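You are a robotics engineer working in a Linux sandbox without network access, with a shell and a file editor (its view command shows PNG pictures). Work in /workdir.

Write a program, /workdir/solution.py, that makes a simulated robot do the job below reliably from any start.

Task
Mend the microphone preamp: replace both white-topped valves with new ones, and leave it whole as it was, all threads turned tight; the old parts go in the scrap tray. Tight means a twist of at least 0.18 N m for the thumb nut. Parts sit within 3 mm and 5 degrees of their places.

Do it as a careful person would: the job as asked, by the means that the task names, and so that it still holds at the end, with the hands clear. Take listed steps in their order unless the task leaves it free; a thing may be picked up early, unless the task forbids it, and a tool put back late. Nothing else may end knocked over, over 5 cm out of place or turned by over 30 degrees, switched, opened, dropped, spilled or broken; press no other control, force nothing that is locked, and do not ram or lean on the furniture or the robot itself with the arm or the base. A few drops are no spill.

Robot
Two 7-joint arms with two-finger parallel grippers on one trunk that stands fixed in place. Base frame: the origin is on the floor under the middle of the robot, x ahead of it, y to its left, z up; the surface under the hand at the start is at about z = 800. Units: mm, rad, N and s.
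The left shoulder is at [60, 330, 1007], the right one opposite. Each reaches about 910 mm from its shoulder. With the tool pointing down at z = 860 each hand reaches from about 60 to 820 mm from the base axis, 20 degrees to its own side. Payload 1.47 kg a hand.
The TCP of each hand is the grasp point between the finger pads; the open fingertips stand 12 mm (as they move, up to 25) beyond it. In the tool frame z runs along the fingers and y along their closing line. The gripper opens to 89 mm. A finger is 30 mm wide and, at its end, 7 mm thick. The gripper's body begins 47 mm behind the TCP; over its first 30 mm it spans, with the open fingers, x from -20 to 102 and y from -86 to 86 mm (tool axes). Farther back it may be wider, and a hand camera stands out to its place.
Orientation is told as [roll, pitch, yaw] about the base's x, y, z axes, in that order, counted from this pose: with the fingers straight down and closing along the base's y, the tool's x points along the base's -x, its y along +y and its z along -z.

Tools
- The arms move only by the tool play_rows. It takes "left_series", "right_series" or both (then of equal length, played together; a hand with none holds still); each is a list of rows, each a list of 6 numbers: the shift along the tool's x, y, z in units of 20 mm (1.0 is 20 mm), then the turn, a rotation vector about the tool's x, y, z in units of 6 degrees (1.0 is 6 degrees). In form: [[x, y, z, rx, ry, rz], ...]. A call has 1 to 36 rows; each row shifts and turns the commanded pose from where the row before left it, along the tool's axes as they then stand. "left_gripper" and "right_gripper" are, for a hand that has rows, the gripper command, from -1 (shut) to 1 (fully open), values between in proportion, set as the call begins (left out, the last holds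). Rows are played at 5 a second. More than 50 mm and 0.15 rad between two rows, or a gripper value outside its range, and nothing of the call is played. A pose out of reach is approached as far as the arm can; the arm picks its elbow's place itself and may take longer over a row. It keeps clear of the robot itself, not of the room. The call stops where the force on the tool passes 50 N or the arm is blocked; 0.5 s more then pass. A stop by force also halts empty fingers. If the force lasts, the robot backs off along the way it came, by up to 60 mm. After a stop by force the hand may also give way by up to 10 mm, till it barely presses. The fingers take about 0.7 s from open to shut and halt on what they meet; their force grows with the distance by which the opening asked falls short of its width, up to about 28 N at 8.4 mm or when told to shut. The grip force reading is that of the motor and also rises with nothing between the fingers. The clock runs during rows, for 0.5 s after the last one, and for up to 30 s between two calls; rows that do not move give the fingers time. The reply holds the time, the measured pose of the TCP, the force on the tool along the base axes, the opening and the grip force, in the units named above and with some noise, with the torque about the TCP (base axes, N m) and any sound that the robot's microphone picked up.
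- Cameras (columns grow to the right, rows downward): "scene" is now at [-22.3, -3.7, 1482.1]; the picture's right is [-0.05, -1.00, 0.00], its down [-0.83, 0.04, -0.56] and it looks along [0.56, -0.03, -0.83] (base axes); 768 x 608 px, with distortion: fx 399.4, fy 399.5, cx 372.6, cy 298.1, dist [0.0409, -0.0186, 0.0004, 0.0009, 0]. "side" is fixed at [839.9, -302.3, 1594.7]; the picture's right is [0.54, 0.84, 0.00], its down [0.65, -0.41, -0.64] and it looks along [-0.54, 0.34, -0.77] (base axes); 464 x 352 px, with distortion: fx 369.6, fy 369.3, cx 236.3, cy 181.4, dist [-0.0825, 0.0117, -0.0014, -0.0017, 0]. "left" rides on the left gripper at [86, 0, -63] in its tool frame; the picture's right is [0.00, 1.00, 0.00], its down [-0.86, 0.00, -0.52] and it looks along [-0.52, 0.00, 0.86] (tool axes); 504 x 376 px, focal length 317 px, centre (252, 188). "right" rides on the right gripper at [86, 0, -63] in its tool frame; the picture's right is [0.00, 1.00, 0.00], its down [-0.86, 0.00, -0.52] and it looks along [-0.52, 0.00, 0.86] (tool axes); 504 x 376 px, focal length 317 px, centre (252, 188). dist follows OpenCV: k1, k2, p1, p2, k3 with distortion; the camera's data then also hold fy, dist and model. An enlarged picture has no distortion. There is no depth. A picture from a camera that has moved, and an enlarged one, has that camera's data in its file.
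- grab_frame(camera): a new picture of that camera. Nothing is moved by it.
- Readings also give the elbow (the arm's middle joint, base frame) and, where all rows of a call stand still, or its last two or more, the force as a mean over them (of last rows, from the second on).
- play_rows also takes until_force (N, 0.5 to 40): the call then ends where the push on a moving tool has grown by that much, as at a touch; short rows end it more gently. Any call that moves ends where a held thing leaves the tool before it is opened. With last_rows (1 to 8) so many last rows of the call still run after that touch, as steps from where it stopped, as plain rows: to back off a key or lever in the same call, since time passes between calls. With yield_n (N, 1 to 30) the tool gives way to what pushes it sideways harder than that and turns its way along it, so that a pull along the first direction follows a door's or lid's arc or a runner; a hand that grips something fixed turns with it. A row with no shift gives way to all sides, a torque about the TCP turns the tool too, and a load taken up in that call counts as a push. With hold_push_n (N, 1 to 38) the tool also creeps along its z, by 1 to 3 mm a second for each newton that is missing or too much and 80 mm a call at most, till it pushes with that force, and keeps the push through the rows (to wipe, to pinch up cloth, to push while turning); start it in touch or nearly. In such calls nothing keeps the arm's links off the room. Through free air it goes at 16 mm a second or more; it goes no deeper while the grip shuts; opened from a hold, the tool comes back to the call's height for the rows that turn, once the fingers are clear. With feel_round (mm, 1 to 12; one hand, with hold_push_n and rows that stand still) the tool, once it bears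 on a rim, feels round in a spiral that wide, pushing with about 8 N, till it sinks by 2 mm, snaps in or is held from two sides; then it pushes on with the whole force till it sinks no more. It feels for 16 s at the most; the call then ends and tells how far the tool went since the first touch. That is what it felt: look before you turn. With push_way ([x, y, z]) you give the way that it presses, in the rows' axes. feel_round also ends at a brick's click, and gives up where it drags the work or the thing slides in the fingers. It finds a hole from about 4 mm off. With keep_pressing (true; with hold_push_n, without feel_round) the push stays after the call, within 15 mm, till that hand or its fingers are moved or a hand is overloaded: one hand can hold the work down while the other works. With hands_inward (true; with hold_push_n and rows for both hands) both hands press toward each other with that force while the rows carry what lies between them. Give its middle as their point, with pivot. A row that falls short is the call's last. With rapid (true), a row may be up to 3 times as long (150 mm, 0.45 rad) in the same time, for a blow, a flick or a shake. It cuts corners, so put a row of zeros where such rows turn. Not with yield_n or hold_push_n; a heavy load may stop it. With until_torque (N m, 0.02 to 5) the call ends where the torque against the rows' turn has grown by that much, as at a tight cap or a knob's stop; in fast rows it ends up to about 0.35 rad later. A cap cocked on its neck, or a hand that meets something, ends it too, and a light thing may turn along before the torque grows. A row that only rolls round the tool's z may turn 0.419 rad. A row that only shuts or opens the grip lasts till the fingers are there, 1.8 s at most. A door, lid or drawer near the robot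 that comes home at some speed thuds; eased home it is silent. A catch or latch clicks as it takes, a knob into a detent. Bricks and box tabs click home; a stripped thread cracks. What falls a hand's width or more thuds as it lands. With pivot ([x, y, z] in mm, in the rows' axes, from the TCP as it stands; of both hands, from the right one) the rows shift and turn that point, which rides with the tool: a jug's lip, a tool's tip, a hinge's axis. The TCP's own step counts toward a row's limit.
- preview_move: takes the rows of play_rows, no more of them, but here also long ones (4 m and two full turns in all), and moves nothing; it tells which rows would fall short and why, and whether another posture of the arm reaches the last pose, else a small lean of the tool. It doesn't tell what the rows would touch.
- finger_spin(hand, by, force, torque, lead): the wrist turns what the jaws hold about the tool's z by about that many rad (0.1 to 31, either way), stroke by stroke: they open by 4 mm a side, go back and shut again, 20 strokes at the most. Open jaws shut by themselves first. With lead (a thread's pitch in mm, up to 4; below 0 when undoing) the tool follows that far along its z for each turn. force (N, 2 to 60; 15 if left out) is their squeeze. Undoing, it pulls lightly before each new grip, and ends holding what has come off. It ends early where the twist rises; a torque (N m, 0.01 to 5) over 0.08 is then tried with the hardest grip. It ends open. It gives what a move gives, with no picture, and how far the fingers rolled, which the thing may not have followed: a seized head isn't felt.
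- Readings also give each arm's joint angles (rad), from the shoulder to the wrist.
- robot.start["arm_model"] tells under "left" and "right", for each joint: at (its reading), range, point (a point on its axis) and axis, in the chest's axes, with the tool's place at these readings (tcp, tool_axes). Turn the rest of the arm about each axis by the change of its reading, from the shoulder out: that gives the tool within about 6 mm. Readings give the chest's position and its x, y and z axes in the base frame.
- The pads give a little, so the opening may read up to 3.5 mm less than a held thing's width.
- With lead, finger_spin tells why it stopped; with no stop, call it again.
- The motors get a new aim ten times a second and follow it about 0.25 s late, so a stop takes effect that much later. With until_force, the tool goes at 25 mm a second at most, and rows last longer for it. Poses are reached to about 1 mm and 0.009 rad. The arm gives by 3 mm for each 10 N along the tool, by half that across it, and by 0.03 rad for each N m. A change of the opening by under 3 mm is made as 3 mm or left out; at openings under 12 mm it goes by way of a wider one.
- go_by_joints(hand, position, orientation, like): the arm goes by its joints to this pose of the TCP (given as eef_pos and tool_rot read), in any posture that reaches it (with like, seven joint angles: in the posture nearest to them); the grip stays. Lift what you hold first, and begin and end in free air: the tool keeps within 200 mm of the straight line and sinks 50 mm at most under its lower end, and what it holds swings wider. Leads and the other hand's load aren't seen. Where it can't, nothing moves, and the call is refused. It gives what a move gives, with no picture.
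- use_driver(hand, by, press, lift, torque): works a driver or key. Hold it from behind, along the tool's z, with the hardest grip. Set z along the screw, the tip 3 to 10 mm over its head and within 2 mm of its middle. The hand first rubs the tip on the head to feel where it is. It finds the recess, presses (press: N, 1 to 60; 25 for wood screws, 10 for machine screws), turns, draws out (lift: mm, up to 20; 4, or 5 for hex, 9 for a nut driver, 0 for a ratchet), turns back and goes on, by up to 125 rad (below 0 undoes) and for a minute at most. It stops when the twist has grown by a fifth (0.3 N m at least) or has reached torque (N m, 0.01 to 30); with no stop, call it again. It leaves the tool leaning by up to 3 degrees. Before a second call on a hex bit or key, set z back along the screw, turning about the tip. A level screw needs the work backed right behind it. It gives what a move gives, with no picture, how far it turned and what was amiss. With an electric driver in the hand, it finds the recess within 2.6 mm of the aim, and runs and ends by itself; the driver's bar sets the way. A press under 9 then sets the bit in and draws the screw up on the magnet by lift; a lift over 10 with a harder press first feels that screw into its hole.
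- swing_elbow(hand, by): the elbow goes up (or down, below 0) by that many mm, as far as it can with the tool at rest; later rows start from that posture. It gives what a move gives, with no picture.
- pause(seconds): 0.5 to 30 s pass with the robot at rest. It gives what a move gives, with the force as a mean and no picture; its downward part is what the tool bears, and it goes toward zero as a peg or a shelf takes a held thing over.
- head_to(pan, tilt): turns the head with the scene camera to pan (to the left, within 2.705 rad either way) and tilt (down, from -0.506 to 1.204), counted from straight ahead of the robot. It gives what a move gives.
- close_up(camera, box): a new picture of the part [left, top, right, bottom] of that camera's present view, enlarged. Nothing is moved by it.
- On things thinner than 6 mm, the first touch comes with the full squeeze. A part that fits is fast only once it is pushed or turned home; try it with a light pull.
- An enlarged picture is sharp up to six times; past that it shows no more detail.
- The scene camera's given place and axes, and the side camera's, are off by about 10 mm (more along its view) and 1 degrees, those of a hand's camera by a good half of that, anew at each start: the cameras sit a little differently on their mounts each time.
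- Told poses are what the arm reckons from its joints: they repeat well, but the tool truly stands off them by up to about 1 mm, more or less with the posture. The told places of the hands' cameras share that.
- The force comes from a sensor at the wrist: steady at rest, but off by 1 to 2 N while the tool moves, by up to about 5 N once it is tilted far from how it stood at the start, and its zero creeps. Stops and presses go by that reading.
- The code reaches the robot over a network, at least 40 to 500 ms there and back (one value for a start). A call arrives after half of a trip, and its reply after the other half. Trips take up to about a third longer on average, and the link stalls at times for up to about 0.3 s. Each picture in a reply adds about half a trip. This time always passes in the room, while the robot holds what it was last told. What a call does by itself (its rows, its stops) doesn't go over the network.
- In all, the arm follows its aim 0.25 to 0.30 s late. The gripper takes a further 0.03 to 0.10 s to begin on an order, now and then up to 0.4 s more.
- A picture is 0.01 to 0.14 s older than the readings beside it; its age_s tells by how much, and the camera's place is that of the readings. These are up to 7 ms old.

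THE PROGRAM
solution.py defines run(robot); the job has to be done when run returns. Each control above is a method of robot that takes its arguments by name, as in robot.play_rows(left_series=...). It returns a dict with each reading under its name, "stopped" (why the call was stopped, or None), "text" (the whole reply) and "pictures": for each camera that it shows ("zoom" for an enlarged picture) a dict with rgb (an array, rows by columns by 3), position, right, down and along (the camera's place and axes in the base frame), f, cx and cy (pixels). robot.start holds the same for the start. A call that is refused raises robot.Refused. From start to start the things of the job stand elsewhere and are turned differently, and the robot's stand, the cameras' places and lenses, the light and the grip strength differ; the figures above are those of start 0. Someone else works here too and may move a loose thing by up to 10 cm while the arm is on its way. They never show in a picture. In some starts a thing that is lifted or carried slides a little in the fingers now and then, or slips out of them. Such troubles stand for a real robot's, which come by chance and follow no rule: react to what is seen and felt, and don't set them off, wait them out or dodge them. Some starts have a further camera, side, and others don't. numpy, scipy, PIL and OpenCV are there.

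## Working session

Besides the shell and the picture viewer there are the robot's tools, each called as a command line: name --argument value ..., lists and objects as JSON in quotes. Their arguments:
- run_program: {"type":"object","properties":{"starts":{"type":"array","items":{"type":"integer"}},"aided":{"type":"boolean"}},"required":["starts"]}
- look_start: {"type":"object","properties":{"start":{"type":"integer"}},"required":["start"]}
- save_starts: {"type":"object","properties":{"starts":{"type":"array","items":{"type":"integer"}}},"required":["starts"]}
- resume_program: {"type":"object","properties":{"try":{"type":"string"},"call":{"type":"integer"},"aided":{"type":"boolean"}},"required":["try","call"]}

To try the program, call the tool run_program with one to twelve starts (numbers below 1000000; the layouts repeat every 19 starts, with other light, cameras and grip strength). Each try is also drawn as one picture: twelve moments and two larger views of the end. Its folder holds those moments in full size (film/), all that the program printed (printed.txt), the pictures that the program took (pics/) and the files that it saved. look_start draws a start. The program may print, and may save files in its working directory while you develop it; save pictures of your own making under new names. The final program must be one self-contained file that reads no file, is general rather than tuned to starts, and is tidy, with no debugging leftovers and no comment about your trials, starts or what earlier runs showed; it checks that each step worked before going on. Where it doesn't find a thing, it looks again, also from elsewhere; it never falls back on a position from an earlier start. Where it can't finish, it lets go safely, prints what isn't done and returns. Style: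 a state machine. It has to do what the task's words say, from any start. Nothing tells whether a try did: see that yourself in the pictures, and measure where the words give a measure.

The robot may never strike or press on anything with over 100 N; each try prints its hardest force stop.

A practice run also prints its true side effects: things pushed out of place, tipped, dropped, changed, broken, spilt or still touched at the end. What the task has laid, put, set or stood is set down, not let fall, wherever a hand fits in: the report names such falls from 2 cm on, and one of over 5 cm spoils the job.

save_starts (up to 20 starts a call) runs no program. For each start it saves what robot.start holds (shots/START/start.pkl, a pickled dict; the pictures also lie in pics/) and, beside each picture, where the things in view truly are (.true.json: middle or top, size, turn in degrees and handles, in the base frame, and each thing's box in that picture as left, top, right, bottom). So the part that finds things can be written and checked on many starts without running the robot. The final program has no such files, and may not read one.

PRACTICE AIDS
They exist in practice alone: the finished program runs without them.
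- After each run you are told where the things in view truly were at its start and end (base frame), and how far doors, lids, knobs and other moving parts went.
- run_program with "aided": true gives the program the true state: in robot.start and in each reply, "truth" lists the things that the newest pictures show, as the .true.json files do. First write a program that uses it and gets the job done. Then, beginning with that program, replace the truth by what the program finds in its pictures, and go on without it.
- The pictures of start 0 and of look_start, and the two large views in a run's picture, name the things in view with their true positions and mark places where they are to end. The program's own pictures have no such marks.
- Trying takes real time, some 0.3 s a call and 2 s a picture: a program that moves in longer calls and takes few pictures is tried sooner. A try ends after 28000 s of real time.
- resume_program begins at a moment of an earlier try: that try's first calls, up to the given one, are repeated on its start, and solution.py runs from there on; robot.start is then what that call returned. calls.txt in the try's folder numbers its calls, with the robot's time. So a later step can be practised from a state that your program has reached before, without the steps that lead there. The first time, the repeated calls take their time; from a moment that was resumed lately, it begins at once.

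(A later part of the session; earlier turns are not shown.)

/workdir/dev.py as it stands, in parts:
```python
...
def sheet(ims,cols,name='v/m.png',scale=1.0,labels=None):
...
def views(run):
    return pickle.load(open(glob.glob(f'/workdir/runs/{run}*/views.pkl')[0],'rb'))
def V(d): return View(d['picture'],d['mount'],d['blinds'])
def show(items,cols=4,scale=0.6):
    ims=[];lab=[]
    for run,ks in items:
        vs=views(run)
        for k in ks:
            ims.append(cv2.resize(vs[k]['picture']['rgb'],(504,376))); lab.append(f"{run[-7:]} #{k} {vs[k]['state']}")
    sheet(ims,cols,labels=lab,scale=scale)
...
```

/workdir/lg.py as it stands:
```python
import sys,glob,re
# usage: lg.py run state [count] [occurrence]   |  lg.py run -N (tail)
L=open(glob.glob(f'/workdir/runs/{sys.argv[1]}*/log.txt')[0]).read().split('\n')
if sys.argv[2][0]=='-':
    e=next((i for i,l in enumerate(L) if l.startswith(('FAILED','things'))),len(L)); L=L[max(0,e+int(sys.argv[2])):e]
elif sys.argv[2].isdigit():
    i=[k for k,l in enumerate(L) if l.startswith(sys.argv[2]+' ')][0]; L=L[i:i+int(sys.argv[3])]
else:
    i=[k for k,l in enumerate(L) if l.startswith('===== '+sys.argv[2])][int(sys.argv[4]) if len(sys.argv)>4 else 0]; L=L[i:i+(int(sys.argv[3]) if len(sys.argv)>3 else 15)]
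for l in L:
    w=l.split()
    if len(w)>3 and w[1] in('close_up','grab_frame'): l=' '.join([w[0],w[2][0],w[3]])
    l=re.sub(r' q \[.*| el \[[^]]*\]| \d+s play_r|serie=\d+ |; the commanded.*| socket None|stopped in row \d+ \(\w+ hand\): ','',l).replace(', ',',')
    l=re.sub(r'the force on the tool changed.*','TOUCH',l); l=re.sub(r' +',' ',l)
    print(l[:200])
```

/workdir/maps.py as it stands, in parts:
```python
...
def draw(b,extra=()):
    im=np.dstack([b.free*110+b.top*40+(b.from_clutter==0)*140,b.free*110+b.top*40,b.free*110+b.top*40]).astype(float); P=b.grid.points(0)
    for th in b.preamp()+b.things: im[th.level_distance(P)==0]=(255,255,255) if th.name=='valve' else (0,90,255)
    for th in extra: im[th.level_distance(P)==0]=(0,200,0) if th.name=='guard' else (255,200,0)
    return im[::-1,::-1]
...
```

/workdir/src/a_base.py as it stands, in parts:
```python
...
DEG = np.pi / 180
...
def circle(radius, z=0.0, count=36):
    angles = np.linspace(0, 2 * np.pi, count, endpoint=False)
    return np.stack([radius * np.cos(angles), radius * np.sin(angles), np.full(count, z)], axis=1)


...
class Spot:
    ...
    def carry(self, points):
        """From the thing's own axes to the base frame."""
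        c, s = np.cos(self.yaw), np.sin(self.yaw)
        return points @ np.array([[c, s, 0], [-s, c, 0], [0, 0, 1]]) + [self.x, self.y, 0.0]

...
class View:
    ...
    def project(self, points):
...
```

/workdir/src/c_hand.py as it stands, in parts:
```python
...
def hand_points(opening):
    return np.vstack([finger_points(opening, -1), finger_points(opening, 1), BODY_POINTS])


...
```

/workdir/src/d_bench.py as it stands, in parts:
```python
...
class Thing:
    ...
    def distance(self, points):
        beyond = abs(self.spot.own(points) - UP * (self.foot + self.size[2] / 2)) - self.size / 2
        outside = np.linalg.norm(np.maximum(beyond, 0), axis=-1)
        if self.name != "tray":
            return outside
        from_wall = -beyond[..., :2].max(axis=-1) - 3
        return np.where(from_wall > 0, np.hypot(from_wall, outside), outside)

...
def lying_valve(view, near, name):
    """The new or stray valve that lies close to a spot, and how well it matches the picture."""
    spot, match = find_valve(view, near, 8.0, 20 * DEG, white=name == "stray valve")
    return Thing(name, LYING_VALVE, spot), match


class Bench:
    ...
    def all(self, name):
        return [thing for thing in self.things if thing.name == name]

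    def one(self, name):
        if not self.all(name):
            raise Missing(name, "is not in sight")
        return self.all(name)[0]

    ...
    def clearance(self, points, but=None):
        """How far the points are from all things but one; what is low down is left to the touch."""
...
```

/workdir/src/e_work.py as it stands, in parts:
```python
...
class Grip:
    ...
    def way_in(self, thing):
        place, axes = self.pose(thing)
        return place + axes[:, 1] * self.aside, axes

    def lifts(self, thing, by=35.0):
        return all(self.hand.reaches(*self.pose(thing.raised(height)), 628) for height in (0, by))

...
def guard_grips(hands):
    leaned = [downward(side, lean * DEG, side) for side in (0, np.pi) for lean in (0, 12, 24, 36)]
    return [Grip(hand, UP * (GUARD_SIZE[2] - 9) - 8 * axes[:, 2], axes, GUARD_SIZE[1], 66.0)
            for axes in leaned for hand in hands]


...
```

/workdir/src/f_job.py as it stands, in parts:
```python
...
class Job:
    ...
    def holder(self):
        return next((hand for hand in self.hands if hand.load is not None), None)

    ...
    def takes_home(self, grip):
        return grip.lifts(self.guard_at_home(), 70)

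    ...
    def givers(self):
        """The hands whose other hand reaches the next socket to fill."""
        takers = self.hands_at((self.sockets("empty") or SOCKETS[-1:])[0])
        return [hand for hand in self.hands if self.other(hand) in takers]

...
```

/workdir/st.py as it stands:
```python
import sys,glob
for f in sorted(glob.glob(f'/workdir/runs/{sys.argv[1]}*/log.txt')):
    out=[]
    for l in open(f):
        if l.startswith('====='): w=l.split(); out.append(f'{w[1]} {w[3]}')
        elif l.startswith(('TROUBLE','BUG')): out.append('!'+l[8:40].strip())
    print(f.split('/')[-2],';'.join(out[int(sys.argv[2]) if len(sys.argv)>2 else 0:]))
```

```bash
cd /workdir; python st.py 022_start53; python st.py 022_start59; python lg.py 022_start53 204 18 | grep -v HELD; tail -3 runs/022_start53/log.txt; ls runs/022_start53; cat plan.py
```

```text
022_start53 locate 0;calibrate 1;survey 52;fetch_nut 73;stow_nut 86;fetch_guard 100;stow_guard 111;inspect 125;pull 128;scrap 137;check_tray 162;pull 168;scrap 176;check_tray 199;fetch_valve 204;!the valve or something beside it;recover 215;inspect 217;survey 222;fetch_valve 243;!the valve or something beside it;recover 254;inspect 256;survey 261;fetch_valve 282;hand_over 292;insert 315;fetch_valve 365;!the valve is not where it was;recover 373;inspect 375;survey 379;fetch_valve 397;lay_aside 408;fetch_valve 430;hand_over 448;insert 468;inspect 547;fetch_guard 551;!no hand gets at the guard;recover 551;fetch_guard 553;!no hand gets at the guard;recover 553;fetch_guard 553;!no hand gets at the guard;recover 553;fetch_guard 553;!no hand gets at the guard;recover 553;fetch_guard 553;!no hand gets at the guard;recover 553;fetch_guard 553;!no hand gets at the guard;recover 553;fetch_guard 553;!no hand gets at the guard;give_up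 553;finish 553
022_start59 locate 0;calibrate 1;survey 54;fetch_nut 75;stow_nut 93;fetch_guard 107;stow_guard 121;inspect 143;pull 148;scrap 156;check_tray 181;pull 187;scrap 195;check_tray 218;fetch_valve 223;lay_aside 235;!there is no room for the valve;recover 235;lay_aside 237;!there is no room for the valve;recover 237;lay_aside 237;!there is no room for the valve;recover 237;lay_aside 237;!there is no room for the valve;recover 237;lay_aside 237;!there is no room for the valve;recover 237;lay_aside 237;!there is no room for the valve;recover 237;lay_aside 237;!there is no room for the valve;give_up 237;finish 255
204 l #27
===== fetch_valve call 204 sese
205 l gripp=0.57 [375.6,74.9,989.8] w 70.1 F [0.2,0.0,0.7] 
206 l gripp=0.57 [519.9,-23.3,930.4] w 70.1 F [0.0,0.2,0.0] 
207 l gripp=0.57 [581.1,-65.0,885.4] w 70.1 F [0.4,0.1,0.3] 
208 l #28
209 l gripp=-0.24 [572.1,-77.5,888.8] w 33.9 F [0.5,0.2,0.1] 
210 l gripp=-0.24 [567.6,-83.8,858.4] w 33.9 F [0.5,0.0,0.0] 
211 l [567.8,-83.8,858.8] w 33.9 F [0.6,-0.2,0.2] 
212 l [569.3,-82.3,857.8] w 33.9 F [0.6,-0.2,0.6] 
213 l force=4.0 [567.5,-85.5,841.6] w 33.9 F [0.5,0.3,1.3] TOUCH
214 l force=4.0 [567.6,-85.5,841.5] w 33.9 F [0.2,0.4,0.8] TOUCH
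215 l [569.1,-82.4,857.1] w 33.9 F [0.6,0.3,0.2] 
TROUBLE the valve or something beside it stood in the fingers' way
===== recover call 215 sese
216 l gripp=-0.1 [569.1,-82.4,857.1] w 40.0 F [0.5,0.4,0.2] 
217 l [574.7,-75.4,906.2] w 40.0 F [0.7,0.2,0.3] 
===== inspect call 217 sese
556 1106s play_r l serie=5 gripp=1.0 [290.8, 400.1, 1100.2] w 89.0 F [0.1, -0.2, 0.1] el [-109, 290, 1249]    q [-0.24, -0.8, -0.04, 2.31, -0.02, 1.63, 0.03]
557 1107s go_by_ l  [290.8, 400.0, 1100.2] w 89.0 F [0.1, 0.1, 0.2] el [-101, 265, 1248]    q [-0.37, -0.8, 0.04, 2.31, 0.03, 1.63, -0.04]
things [('nut', array([584. ,  -0.8]), 90), ('guard', array([720. ,  63.2]), 0), ('tray', array([355.9,  69.6]), 0), ('holder', array([520.4,  97.7]), 3)]
calls.txt
film
film.png
log.txt
pics
printed.txt
solution.py
states.pkl
views.pkl
from dev import *
import time,sys,copy
class R: start=pickle.load(open('/workdir/shots/19/start.pkl','rb'))
def job_for(b):
    j=Job(R()); j.bench=b
    for h in j.hands: h.bench=b
    return j
def describe(g): return f"{g.hand.name[0]}{[k for k,x in enumerate(SIDE_GRIPS+TIGHT_GRIPS) if x.place is g.place][0]}{'F' if g.frees_top else ''}o{g.opening}"
def dry(b,out):
    b.sort_out_clutter(); j=job_for(b); P=lambda t:f"({t.spot.x:.0f},{t.spot.y:.0f},{t.spot.yaw/DEG:.0f})"
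    out.append(f"stud({b.stud.x:.0f},{b.stud.y:.0f})")
    nut=b.one('nut'); guard=b.one('guard'); g=choose_nut_grip(j.hands,nut); b.things.remove(nut)
    keep=np.vstack([j.workroom(),j.plan_guard_stand(guard,j.home_grips())[1].points()])
    nut.spot=nut.spot.turned_to(bearing(g.pose(nut)[1][:,0])); g,nut=plan_stand(b,nut,[nut_grip(g.hand,0,l) for l in NUT_LEANS],keep); out.append('L'*int(g.axes[2,2]>-.99)); b.things.append(nut); out.append('nut'+g.hand.name[0]+P(nut))
    g=j.guard_grip(guard); b.things.remove(guard); guard=j.plan_guard_stand(guard,[g])[1]; b.things.append(guard); out.append('guard'+g.hand.name[0]+P(guard))
    b.sockets=dict(zip(SOCKETS,('sound','old','sound','old')))
    for along in (-27,69):
        h=next(h for h in j.hands_at(along) if plan_lay_down(h) is not None); p,a=plan_lay_down(h); b.sockets[along]='empty'
        c=p+a[:,2]*54-heading(bearing(a[:,2]))*26; b.scrap=np.vstack([b.scrap,Thing('v',LYING_VALVE,Spot(*c[:2],bearing(a[:,2])),TRAY_FLOOR).points()])
        out.append(f"pull{h.name[0]}{np.arccos(-a[2,2])/DEG:.0f}")
    for along in (-27,69):
        for _ in range(3):
            if j.plan_pick(b.all('valve'),j.hands,j.room_made) is None:
                j.room_made=True; sl=plan_slide(b,j.hands,lambda: any(lying_grip(j.hands,v,SIDE_GRIPS[:200]) for v in b.all('valve')))
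                out.append(f'SLIDE{sl and (sl[0].hand.name,sl[0].place[0],np.rint(sl[1]))}')
                if sl: b.one('holder').spot=b.one('holder').shifted(sl[1]).spot
            v,g=j.plan_pick(b.all('valve'),j.hands,j.room_made); b.things.remove(v); out.append('pick'+P(v)+describe(g)); g.hand.grip=g
            if g.frees_top and g.hand in j.givers(): break
            giv=j.givers(); v=plan_stand(b,v,[g],j.workroom(),lambda placed: lying_grip(giv,placed,HANDING_GRIPS[:60]))[1]; b.things.append(v)
        gp,tp=plan_handover(g.hand,j.other(g.hand)); out.append(f"ho{np.rint(gp[0]).astype(int).tolist()}".replace(' ','')); b.sockets[along]='sound'
    g=j.guard_grip(guard); out.append('back'+g.hand.name[0]+str(j.takes_home(g))[0]); b.things.remove(guard); b.things.append(j.guard_at_home())
    out.append('nut'+choose_nut_grip(j.hands,nut).hand.name[0])
if __name__=='__main__':
    B=pickle.load(open('benches.pkl','rb'))
    for k in sorted(B):
        if len(sys.argv)>1 and str(k) not in sys.argv[1:]: continue
        t=time.time(); out=[]
        try: dry(B[k],out)
        except (Trouble,StopIteration,TypeError) as e: out.append('!!! '+repr(e))
        print(k,' '.join(out),f'{time.time()-t:.0f}s',flush=True)
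```

```bash
cd /workdir; cat maps.py; cat >> dev.py <<'E'
def job_at(run,call):
    import zlib,io
    class R:
        start=pickle.load(open('/workdir/shots/19/start.pkl','rb')); Refused=RuntimeError
    class U(pickle.Unpickler):
        def persistent_load(self,i): return R if i=='robot' else globals()[i]
        def find_class(self,m,n): return globals()[n] if n in globals() and m not in('numpy','collections') and not m.startswith('numpy') else super().find_class(m,n)
    name,data=pickle.load(open(glob.glob(f'/workdir/runs/{run}*/states.pkl')[0],'rb'))[call]
    return U(io.BytesIO(zlib.decompress(data))).load()
E
python - <<'E'
from dev import *
j=job_at('022_start53',551); print([(t.name,t.spot) for t in j.bench.things])
show([('022_start53',[28,36,37,44,45,46])],3,1.0)
vs=views('022_start53'); print([(k,v['state'],v['call']) for k,v in enumerate(vs)][26:])
E
grep -n "close_up\|grab_frame" runs/022_start53/log.txt | sed -n '1,200p' | grep "#28 \|#36 \|#37 \|#44 \|#45 " | cut -c1-400
```

```text
from dev import *
import sys
def draw(b,extra=()):
    im=np.dstack([b.free*110+b.top*40+(b.from_clutter==0)*140,b.free*110+b.top*40,b.free*110+b.top*40]).astype(float); P=b.grid.points(0)
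    for th in b.preamp()+b.things: im[th.level_distance(P)==0]=(255,255,255) if th.name=='valve' else (0,90,255)
    for th in extra: im[th.level_distance(P)==0]=(0,200,0) if th.name=='guard' else (255,200,0)
    return im[::-1,::-1]
if __name__=='__main__':
    B=pickle.load(open('benches.pkl','rb')); K=[int(k) for k in sys.argv[1:]] or sorted(B); sheet([draw(B[k]) for k in K],min(len(K),6),labels=K,scale=1)
[('nut', Spot(x=np.float64(584.0), y=np.float64(-0.7858250839822176), yaw=np.float64(1.5707963267948966))), ('guard', Spot(x=np.float64(720.0), y=np.float64(63.21417491601778), yaw=np.float64(0.0))), ('tray', Spot(x=np.float64(355.9106592999981), y=np.float64(69.61488972855584), yaw=np.float64(0.004249104763628164))), ('holder', Spot(x=np.float64(520.4272134881082), y=np.float64(97.72029217443978), yaw=np.float64(0.04805376362842173)))]
[(26, 'scrap', 183), (27, 'check_tray', 204), (28, 'fetch_valve', 208), (29, 'inspect', 222), (30, 'survey', 225), (31, 'survey', 228), (32, 'survey', 231), (33, 'survey', 234), (34, 'survey', 237), (35, 'survey', 240), (36, 'survey', 243), (37, 'fetch_valve', 247), (38, 'inspect', 261), (39, 'survey', 264), (40, 'survey', 267), (41, 'survey', 270), (42, 'survey', 273), (43, 'survey', 276), (44, 'survey', 279), (45, 'survey', 282), (46, 'fetch_valve', 286), (47, 'hand_over', 305), (48, 'insert', 327), (49, 'fetch_valve', 373), (50, 'inspect', 379), (51, 'survey', 382), (52, 'survey', 385), (53, 'survey', 388), (54, 'survey', 391), (55, 'survey', 394), (56, 'survey', 397), (57, 'fetch_valve', 401), (58, 'fetch_valve', 441), (59, 'hand_over', 459), (60, 'insert', 481), (61, 'inspect', 551)]
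223:208 close_up left #28 microppre[409,-62,869]y178.0t0 valvegua[719,62,837]y180.0t0 silverval[571,-72,811]y37.0t90 silverval[580,75,811]y-5.0t90 silverval[341,-35,884]y178.0t0 thumbnut[584,0,807]y-61.0t0 white-val[325,63,814]y120.0t90 white-val[378,72,814]y-2.0t90 valvehol[519,98,808]y-178.0t0
262:243 close_up left #36 microppre[409,-62,869]y178.0t0 valvegua[719,62,837]y180.0t0 silverval[574,-76,811]y-52.0t90 silverval[580,75,811]y-5.0t90 silverval[341,-35,884]y178.0t0 thumbnut[584,0,807]y-61.0t0 valvehol[519,98,808]y-178.0t0 scraptra[355,70,815]y180.0t0
267:247 close_up left #37 microppre[409,-62,869]y178.0t0 valvegua[719,62,837]y180.0t0 silverval[574,-76,811]y-52.0t90 silverval[580,75,811]y-5.0t90 silverval[341,-35,884]y178.0t0 thumbnut[584,0,807]y-61.0t0 valvehol[519,98,808]y-178.0t0
303:279 close_up left #44 microppre[409,-62,869]y178.0t0 valvegua[719,62,837]y180.0t0 silverval[571,-72,811]y129.0t90 silverval[580,75,811]y-5.0t90 silverval[341,-35,884]y178.0t0 thumbnut[584,0,807]y-61.0t0 valvehol[519,98,808]y-178.0t0 scraptra[355,70,815]y180.0t0
306:282 close_up left #45 microppre[409,-62,869]y178.0t0 valvegua[719,62,837]y180.0t0 silverval[571,-72,811]y129.0t90 silverval[580,75,811]y-5.0t90 silverval[341,-35,884]y178.0t0 thumbnut[584,0,807]y-61.0t0 valvehol[519,98,808]y-178.0t0 scraptra[355,70,815]y180.0t0
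```

View /workdir/v/m.png

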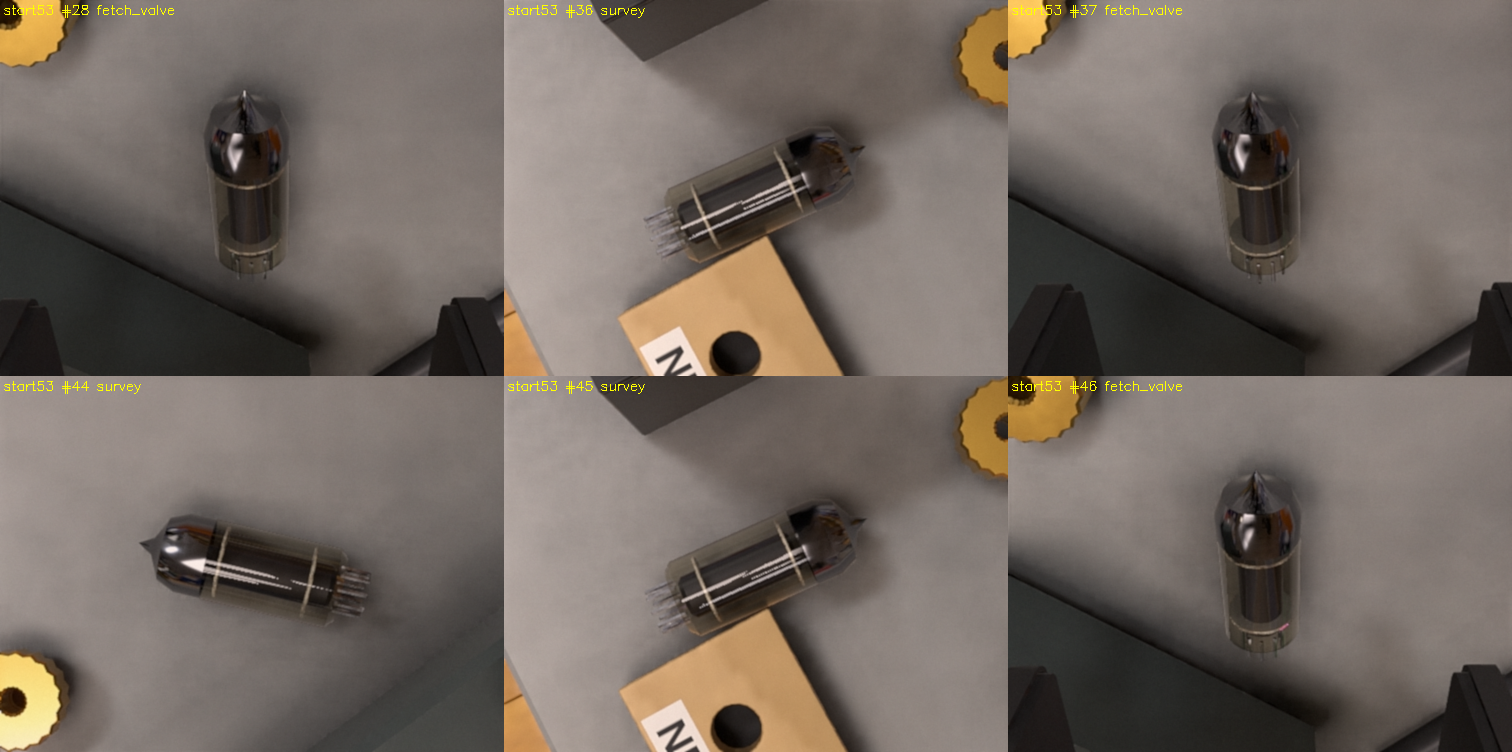

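```bash
cd /workdir; python lg.py 022_start53 243 15 | grep -v HELD;  python lg.py 022_start53 282 14 | grep -v HELD; python lg.py 022_start53 365 12 | grep -v HELD; grep "^\(208\|222\|243\|247\|261\|279\|286\|373\|397\|401\) " runs/022_start53/log.txt | grep -o "^[0-9]* \|silverval[^ ]*" | tr '\n' ' '; grep -n "^21[2-5]\b\|^25[1-4]\b" runs/022_start53/calls.txt | cut -c1-300; grep "^21[34] " runs/022_start53/log.txt
```

```text
243 l #36
===== fetch_valve call 243 sese
244 l gripp=0.57 [560.3,41.1,972.7] w 70.1 F [0.6,0.3,0.3] 
245 l gripp=0.57 [582.0,-36.6,914.4] w 70.1 F [0.7,0.4,0.6] 
246 l gripp=0.57 [593.2,-76.3,884.0] w 70.1 F [0.3,0.5,0.1] 
247 l #37
248 l gripp=-0.35 [581.7,-87.7,879.0] w 28.8 F [0.3,0.4,-0.3] 
249 l gripp=-0.35 [575.8,-93.8,857.8] w 28.8 F [0.6,0.2,0.3] 
250 l [575.9,-93.4,856.9] w 28.8 F [0.5,0.2,0.4] 
251 l [576.3,-94.2,858.4] w 28.8 F [0.3,0.4,0.1] 
252 l force=4.0 [572.9,-95.1,842.7] w 28.8 F [0.5,0.4,1.2] TOUCH
253 l force=4.0 [572.6,-94.8,842.5] w 28.8 F [0.3,0.5,1.4] TOUCH
254 l [576.3,-94.3,857.8] w 28.8 F [0.4,0.2,0.2] 
TROUBLE the valve or something beside it stood in the fingers' way
===== recover call 254 sese
282 l #45
===== fetch_valve call 282 sese
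283 l gripp=0.57 [555.3,45.2,973.6] w 69.4 F [0.4,0.2,0.0] 
284 l gripp=0.57 [574.9,-27.2,913.8] w 69.4 F [0.3,0.4,0.1] 
285 l gripp=0.57 [583.4,-63.1,884.7] w 69.4 F [0.2,0.3,0.1] 
286 l #46
287 l gripp=-0.28 [564.5,-83.3,857.4] w 31.7 F [0.2,0.3,0.3] 
288 l [564.8,-83.1,857.5] w 31.7 F [0.4,0.5,0.1] 
289 l force=4.0 [560.7,-86.3,829.1] w 31.7 F [0.4,0.6,0.0] 
290 l gripp=-1.0 [561.2,-86.6,829.6] w 20.8 F [0.2,0.2,0.0] 
291 l [561.2,-86.4,855.5] w 20.8 F [0.3,0.2,0.0] 
===== hand_over call 292 sese
293 l [550.0,-45.5,897.5] w 20.8 F [0.0,0.0,0.2] 
365 r [376.9,-37.8,952.4] w 35.5 F [-0.2,0.0,0.1] 
===== fetch_valve call 365 snse
366 r gripp=1.0 [291.3,-200.0,1046.8] w 88.3 F [-0.5,0.2,-0.2] 
367 r gripp=1.0 [240.6,-297.4,1103.1] w 88.3 F [-0.1,0.0,0.3] 
368 808s go_by_ r [240.7,-297.4,1103.1] w 88.3 F [0.0,0.1,0.0] 
369 l gripp=0.57 [349.7,320.2,1052.8] w 70.1 F [0.6,0.7,0.0] 
370 l gripp=0.57 [437.5,199.4,983.6] w 70.1 F [0.3,0.1,0.3] 
371 l gripp=0.57 [525.6,79.1,912.8] w 70.1 F [0.1,0.1,0.0] 
372 l gripp=0.57 [570.3,18.7,878.9] w 70.1 F [0.2,0.1,0.1] 
373 l #49
TROUBLE the valve is not where it was
===== recover call 373 snse
208  silverval[571,-72,811]y37.0t90 silverval[580,75,811]y-5.0t90 silverval[341,-35,884]y178.0t0 222  silverval[574,-76,811]y-52.0t90 silverval[437,-38,884]y178.0t0 silverval[580,75,811]y-5.0t90 silverval[341,-35,884]y178.0t0 243  silverval[574,-76,811]y-52.0t90 silverval[580,75,811]y-5.0t90 silverval[341,-35,884]y178.0t0 247  silverval[574,-76,811]y-52.0t90 silverval[580,75,811]y-5.0t90 silverval[341,-35,884]y178.0t0 261  silverval[571,-72,811]y129.0t90 silverval[437,-38,884]y178.0t0 silverval[580,75,811]y-5.0t90 silverval[341,-35,884]y178.0t0 279  silverval[571,-72,811]y129.0t90 silverval[580,75,811]y-5.0t90 silverval[341,-35,884]y178.0t0 286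  silverval[571,-72,811]y129.0t90 silverval[580,75,811]y-5.0t90 silverval[341,-35,884]y178.0t0 373  silverval[382,-36,884]y164.0t3 silverval[437,-38,884]y178.0t0 silverval[580,75,811]y-5.0t90 silverval[341,-35,884]y178.0t0 397  silverval[382,-36,884]y164.0t3 silverval[437,-38,884]y178.0t0 silverval[580,75,811]y-5.0t90 silverval[341,-35,884]y178.0t0 401  silverval[382,-36,884]y164.0t3 silverval[437,-38,884]y178.0t0 silverval[580,75,811]y-5.0t90 silverval[341,-35,884]y178.0t0 212:212 539.8 s play_rows
213:213 542.3 s play_rows
214:214 544.4 s play_rows
215:215 545.6 s play_rows
251:251 611.0 s play_rows
252:252 613.3 s play_rows
253:253 615.5 s play_rows
254:254 616.8 s play_rows
213 542s play_r l serie=9 force=4.0 [567.5, -85.5, 841.6] w 33.9 F [0.5, 0.3, 1.3] el [272, 210, 1178]   stopped in row 8 (left hand): the force on the tool changed by as much as was asked; the commanded pose now lies on the row's line, as far along as the tool got q [0.46, 0.79, 0.26, 1.3, -0.01, 1.08, 1.55]
214 544s play_r l serie=20 force=4.0 [567.6, -85.5, 841.5] w 33.9 F [0.2, 0.4, 0.8] el [272, 210, 1178]   stopped in row 6 (left hand): the force on the tool changed by as much as was asked; the commanded pose now lies on the row's line, as far along as the tool got q [0.46, 0.79, 0.26, 1.3, -0.01, 1.08, 1.55]
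```

```bash
cd /workdir; cat > t.py <<'E'
from dev import *
vs=views('022_start53')
ims=[]
for k,call in ((28,204),(37,243),(46,282),(49,365),(57,397)):
    d=vs[k]; j=job_at('022_start53',call); v=V(d)
    val=min(j.bench.all('valve'),key=lambda t:np.linalg.norm(t.spot.xy-d['target'][:2]))
    seen,m=lying_valve(v,val.spot,'valve')
    T=min([t for t in d['truth'] if 'topped' in t['name']],key=lambda t:np.linalg.norm(t['centre'][:2]-d['target'][:2]))
    print(k,val.spot.xy,round(val.spot.yaw/DEG,1),'seen',seen.spot.xy,round(seen.spot.yaw/DEG,1),round(m,2),'true',T['centre'],{a:b for a,b in T.items() if a not in('name','centre','box')})
    im=np.array(d['picture']['rgb']).copy()
    for th,c in((val,(255,0,0)),(seen,(0,255,0))):
        P=v.project(th.spot.carry(np.array([[-30,-11,811],[30,-11,811],[30,11,811],[-30,11,811.]]))); cv2.polylines(im,[np.int32(P)],True,c,1)
    cv2.circle(im,tuple(np.int32(v.project(np.array(T['centre'])))),3,(0,255,255),-1)
    ims.append(im)
sheet(ims,3)
E
python t.py
```

```text
28 [572.92 -71.67] 37.6 seen [575.99 -74.13] 52.1 0.59 true [571.0, -72.0, 811.0] {'size': [22.0, 22.0, 60.0], 'yaw': 37.0, 'tilt': 90, 'foot_top_z': [800.0, 822.0]}
37 [576.02 -76.07] 38.5 seen [579.1  -78.82] 52.8 0.55 true [574.0, -76.0, 811.0] {'size': [22.0, 22.0, 60.0], 'yaw': -52.0, 'tilt': 90, 'foot_top_z': [796.0, 826.0]}
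46 [573.03 -71.11] 38.4 seen [572.98 -71.6 ] 39.5 0.59 true [571.0, -72.0, 811.0] {'size': [22.0, 22.0, 60.0], 'yaw': 129.0, 'tilt': 90, 'foot_top_z': [800.0, 822.0]}
49 [581.15  75.94] -91.8 seen [587.33  83.73] -102.6 0.35 true [580.0, 75.0, 811.0] {'size': [22.0, 22.0, 60.0], 'yaw': -5.0, 'tilt': 90, 'foot_top_z': [800.0, 822.0]}
57 [580.93  75.22] -92.3 seen [581.57  76.37] -90.3 0.47 true [580.0, 75.0, 811.0] {'size': [22.0, 22.0, 60.0], 'yaw': -5.0, 'tilt': 90, 'foot_top_z': [800.0, 822.0]}
```

View /workdir/v/m.png

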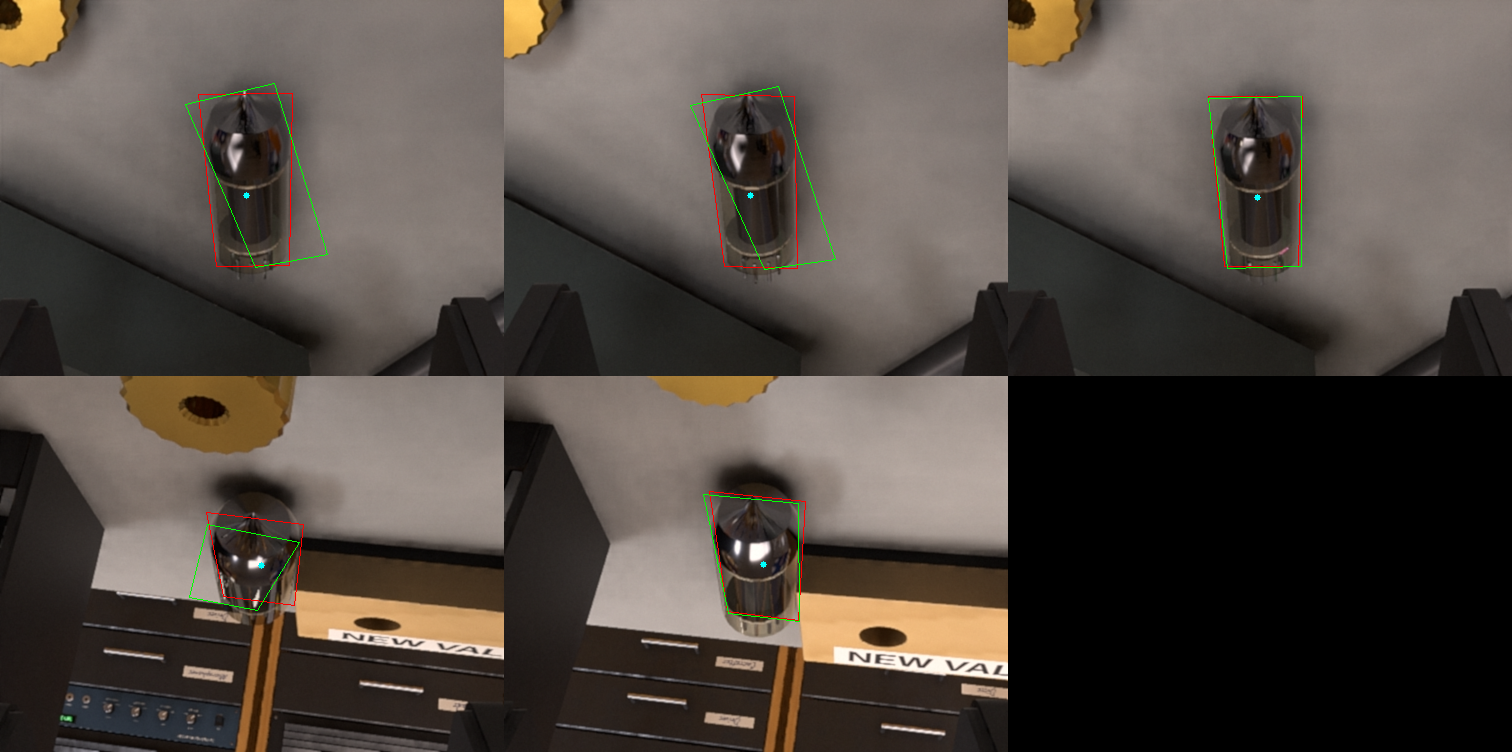

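```bash
cd /workdir; cat > t.py <<'E'
from maps import *
ims=[]
for run,call in (('022_start53',111),('022_start53',243),('022_start53',551),('022_start59',235)):
    j=job_at(run,call); ims.append(draw(j.bench))
sheet(ims,4,scale=1.5)
j=job_at('022_start53',551); g=j.bench.one('guard')
for grip in guard_grips(j.hands):
    p,a=grip.way_in(g); P=hand_points(grip.opening)@a.T+p
    if grip.lifts(g): print(grip.hand.name,round(np.arccos(-a[2,2])/DEG),j.takes_home(grip),j.bench.clearance(P,g),[(t.name,round(t.distance(P).min())) for t in j.bench.things])
j=job_at('022_start59',235); h=j.holder(); print(h.name,h.load,h.grip.place,h.grip.axes,h.grip.opening,h.grip.margin,[g.name for g in j.givers()],j.bench.stud,j.bench.things)
E
python t.py
```

```text
left 12 True 0.0 [('nut', 117), ('guard', 7), ('tray', 246), ('holder', 139)]
left 24 True 0.0 [('nut', 112), ('guard', 8), ('tray', 227), ('holder', 117)]
right 24 True 0.0 [('nut', 112), ('guard', 8), ('tray', 227), ('holder', 117)]
left 36 True 0.0 [('nut', 91), ('guard', 7), ('tray', 203), ('holder', 95)]
right 36 True 0.0 [('nut', 91), ('guard', 7), ('tray', 203), ('holder', 95)]
left Thing(name='valve', size=array([60., 22., 22.]), spot=Spot(x=np.float64(331.9151940518447), y=np.float64(44.136120465517905), yaw=np.float64(-3.0357188010237546)), foot=800.0) [ 8.    0.   27.68] [[ 1.  0.  0.]
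 [ 0. -1.  0.]
 [ 0.  0. -1.]] 34 5 ['left', 'right'] Spot(x=np.float64(536.6357507283531), y=np.float64(-2.965901121404933), yaw=np.float64(-0.04537856055185041)) [Thing(name='tray', size=array([125.,  80.,  30.]), spot=Spot(x=np.float64(411.5710418582049), y=np.float64(114.27210948407101), yaw=np.float64(-0.02953851181161344)), foot=800.0), Thing(name='holder', size=array([100.,  45.,  16.]), spot=Spot(x=np.float64(550.0426408448369), y=np.float64(121.60191536074962), yaw=np.float64(0.0042310547072070825)), foot=800.0), Thing(name='valve', size=array([60., 22., 22.]), spot=Spot(x=np.float64(390.6555346958737), y=np.float64(48.190166337903484), yaw=np.float64(2.3609734992622133)), foot=800.0), Thing(name='nut', size=array([27., 27., 15.]), spot=Spot(x=np.float64(352.0), y=np.float64(-38.86066161641577), yaw=np.float64(1.0471975511965976)), foot=800.0), Thing(name='guard', size=array([185.,  51.,  75.]), spot=Spot(x=np.float64(688.0), y=np.float64(73.13933838358423), yaw=np.float64(-1.3089969389957472)), foot=800.0)]
```

View /workdir/v/m.png

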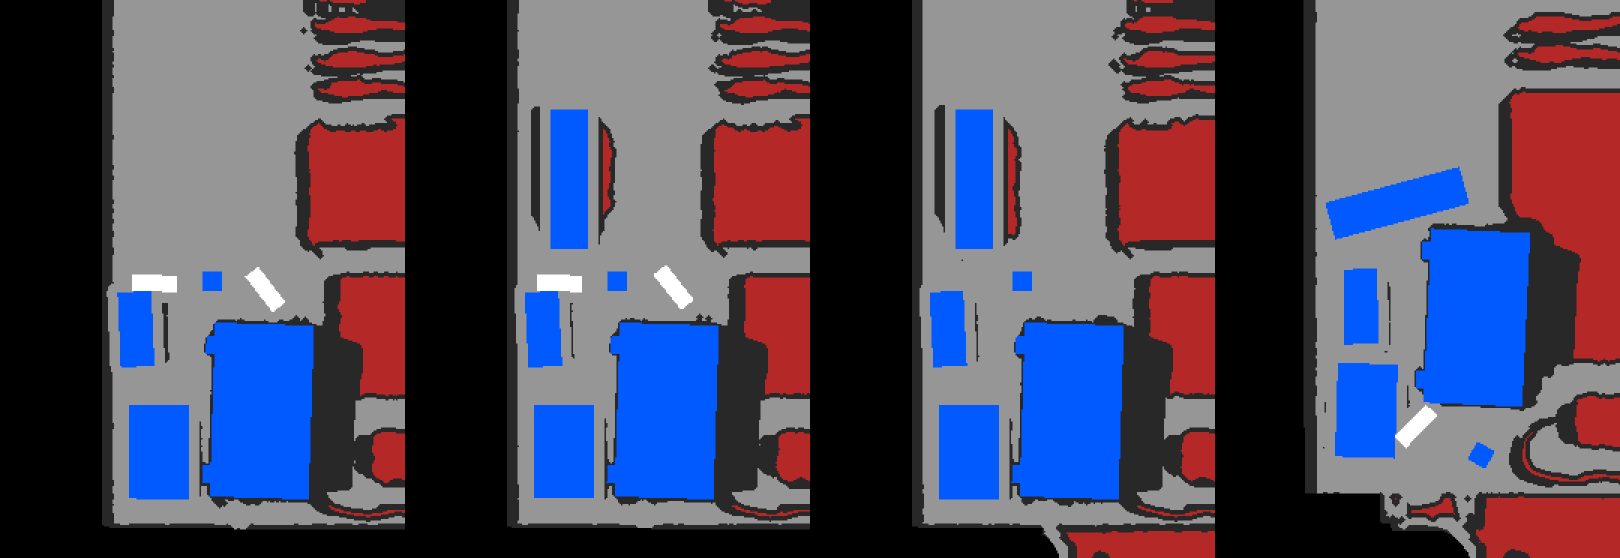

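```bash
cd /workdir; python st.py 022_start56 12; python lg.py 022_start56 fetch_guard 75 1 | cut -c1-150
```

```text
022_start56 scrap 192;check_tray 219;fetch_valve 230;hand_over 240;insert 263;fetch_valve 309;make_room 309;survey 322;fetch_valve 340;hand_over 351;insert 376;inspect 421;fetch_guard 429;fit_guard 444;!the guard does not go down over;recover 474;stow_guard 476;fetch_guard 492;fit_guard 501;fetch_nut 531;screw_on 542;finish 572
===== fetch_guard call 429 ssss
430 l gripp=1.0 [427.0,83.8,1063.6] w 88.8 F [0.0,-0.2,-0.3] 
431 l gripp=1.0 [324.2,321.0,1091.5] w 88.8 F [0.0,-0.5,-0.2] 
432 l gripp=1.0 [289.9,400.0,1100.2] w 88.8 F [-0.2,-0.1,0.0] 
433 910s go_by_ l [290.0,400.0,1100.1] w 88.8 F [-0.1,-0.1,-0.2] 
434 r gripp=0.57 [387.2,-250.0,1066.7] w 69.6 F [0.4,0.7,1.0] 
435 r gripp=0.57 [605.0,-132.0,1010.3] w 69.6 F [0.2,0.4,1.0] 
436 r gripp=0.57 [714.5,-72.1,982.5] w 69.6 F [0.7,0.8,0.7] 
437 r #41
438 r #42
439 r gripp=0.48 [718.0,-57.8,905.0] w 65.6 F [0.3,0.8,1.2] 
440 r [718.0,-57.9,905.1] w 65.6 F [0.4,0.7,1.1] 
441 r force=4.0 [719.9,-51.5,874.3] w 65.6 F [0.1,0.7,1.2] 
442 r gripp=-1.0 [719.7,-51.3,874.1] w 50.8 F [0.1,0.7,1.4] 
443 r force=10.0 [720.0,-51.7,904.6] w 50.8 F [0.5,0.5,-0.7] 
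 HELD guard [-6. -0.4 36.2] tilt 0 lean 12 yaw 0 c [720.0,-50.0,868.0]
===== fit_guard call 444 ssss
445 r [683.8,-60.7,1024.6] w 50.8 F [0.9,0.6,-1.0] 
 HELD guard [-6.5 -0.9 37.3] tilt 5 lean 16 yaw 0 c [687.0,-58.0,987.0]
447 r [577.8,-87.8,1024.4] w 50.8 F [0.8,0.5,-0.9] 
 HELD guard [-6.4 -0.4 35.9] tilt 0 lean 12 yaw 0 c [579.0,-87.0,988.0]
449 r [525.2,-101.2,1024.4] w 50.8 F [0.4,0.5,-0.5] 
 HELD guard [-6.9 -0.3 36.8] tilt 0 lean 12 yaw 0 c [526.0,-101.0,987.0]
451 r [525.1,-102.3,996.2] w 50.8 F [0.1,0.8,-0.6] 
 HELD guard [-6.6 -0.4 35.6] tilt 0 lean 12 yaw 0 c [526.0,-102.0,960.0]
453 r force=4.0 [524.7,-101.8,950.4] w 50.8 F [0.3,0.8,-0.6] 
 HELD guard [-6.2 0.1 35.9] tilt 0 lean 12 yaw 0 c [526.0,-102.0,914.0]
455 r [524.9,-101.7,950.9] w 50.8 F [0.3,0.7,-0.6] 
 HELD guard [-6.6 0.2 36.3] tilt 0 lean 12 yaw 0 c [526.0,-102.0,914.0]
457 r [524.9,-102.6,950.6] w 50.8 F [0.2,0.5,-0.6] 
 HELD guard [-6.5 0.6 36. ] tilt 0 lean 12 yaw 0 c [526.0,-103.0,914.0]
459 r force=2.5 [525.0,-102.6,940.0] w 50.8 F [-0.1,1.0,-0.2] TOUCH
 HELD guard [-6.6 -0.4 36.4] tilt 0 lean 12 yaw -1 c [526.0,-102.0,903.0]
461 r force=2.5 [524.8,-102.4,939.4] w 50.8 F [0.2,0.9,-0.9] TOUCH
 HELD guard [-6.3 -0.2 35.9] tilt 0 lean 12 yaw 0 c [526.0,-102.0,903.0]
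463 r [524.8,-102.4,942.6] w 50.8 F [0.0,1.0,-1.1] 
 HELD guard [-6.4 -0.2 36.1] tilt 0 lean 12 yaw 0 c [526.0,-102.0,906.0]
465 r [524.7,-102.4,942.4] w 50.8 F [0.1,0.9,-1.1] 
 HELD guard [-6.2 -0.2 35.9] tilt 0 lean 12 yaw 0 c [526.0,-102.0,906.0]
467 r [524.5,-102.4,941.9] w 50.8 F [0.0,0.8,-0.6] 
 HELD guard [-6.5 0.5 36.4] tilt 1 lean 12 yaw -1 c [526.0,-103.0,905.0]
469 r force=2.5 [524.7,-102.7,935.6] w 50.8 F [0.7,0.5,-0.5] 
 HELD guard [-6.6 0.2 36. ] tilt 1 lean 12 yaw -1 c [526.0,-103.0,899.0]
471 r force=2.5 [524.5,-102.1,932.0] w 50.8 F [-0.3,0.7,-0.4] TOUCH
 HELD guard [-6.4 -0.2 36.5] tilt 1 lean 12 yaw 0 c [526.0,-102.0,895.0]
473 r force=2.5 [524.6,-101.9,931.7] w 50.8 F [-3.3,0.7,0.5] TOUCH
 HELD guard [-6.3 0. 36.2] tilt 0 lean 12 yaw 0 c [526.0,-102.0,895.0]
TROUBLE the guard does not go down over the stud
===== recover call 474 ssss
475 r [525.2,-102.1,961.8] w 50.8 F [0.3,0.5,-0.5] 
 HELD guard [-6.1 -0.2 36.3] tilt 1 lean 12 yaw 0 c [527.0,-102.0,925.0]
===== stow_guard call 476 ssss
477 r [561.0,-92.7,1028.3] w 50.8 F [0.1,0.5,-0.4] 
 HELD guard [-6.3 0.5 36.8] tilt 1 lean 13 yaw 0 c [563.0,-93.0,991.0]
479 r [667.6,-67.0,1028.4] w 50.8 F [0.5,0.4,-1.0] 
 HELD guard [-5.2 -1. 36.3] tilt 4 lean 15 yaw 0 c [671.0,-64.0,992.0]
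481 r [720.3,-51.7,1001.9] w 50.8 F [0.4,1.4,-1.1] 
 HELD guard [-5.9 -0.7 36.8] tilt 7 lean 17 yaw 0 c [724.0,-48.0,965.0]
483 r [720.9,-52.3,897.5] w 50.8 F [0.5,0.5,-1.5] 
 HELD guard [-5.3 -0.7 36.2] tilt 0 lean 12 yaw 0 c [721.0,-50.0,861.0]
485 r [721.4,-52.6,898.5] w 50.8 F [0.4,0.6,-1.0] 
 HELD guard [-5.2 -1.3 36.2] tilt 0 lean 12 yaw 0 c [721.0,-50.0,862.0]
487 r force=2.5 [721.6,-52.2,873.8] w 50.8 F [0.8,1.1,0.9] TOUCH
 HELD guard [-5.6 -1.3 35.4] tilt 0 lean 12 yaw 0 c [721.0,-50.0,838.0]
489 r force=2.5 [721.1,-52.2,874.0] w 50.8 F [0.3,0.0,1.0] TOUCH
 HELD guard [-5.5 -0.8 35.6] tilt 0 lean 12 yaw 0 c [721.0,-50.0,838.0]
491 r gripp=0.48 [721.1,-52.1,874.1] w 66.4 F [0.7,0.5,0.9] 
492 r [718.9,-59.9,913.2] w 66.4 F [0.7,0.5,0.9] 
===== fetch_guard call 492 ssss
493 r gripp=0.57 [715.2,-71.8,982.8] w 70.4 F [0.7,0.5,0.9] 
494 r #43
495 r #44
496 r gripp=0.48 [720.0,-58.7,905.2] w 66.4 F [0.6,0.3,0.9] 
497 r [719.9,-58.6,905.4] w 66.4 F [0.7,0.3,0.8] 
498 r force=4.0 [722.1,-51.9,874.2] w 66.4 F [0.6,0.3,0.8] 
```

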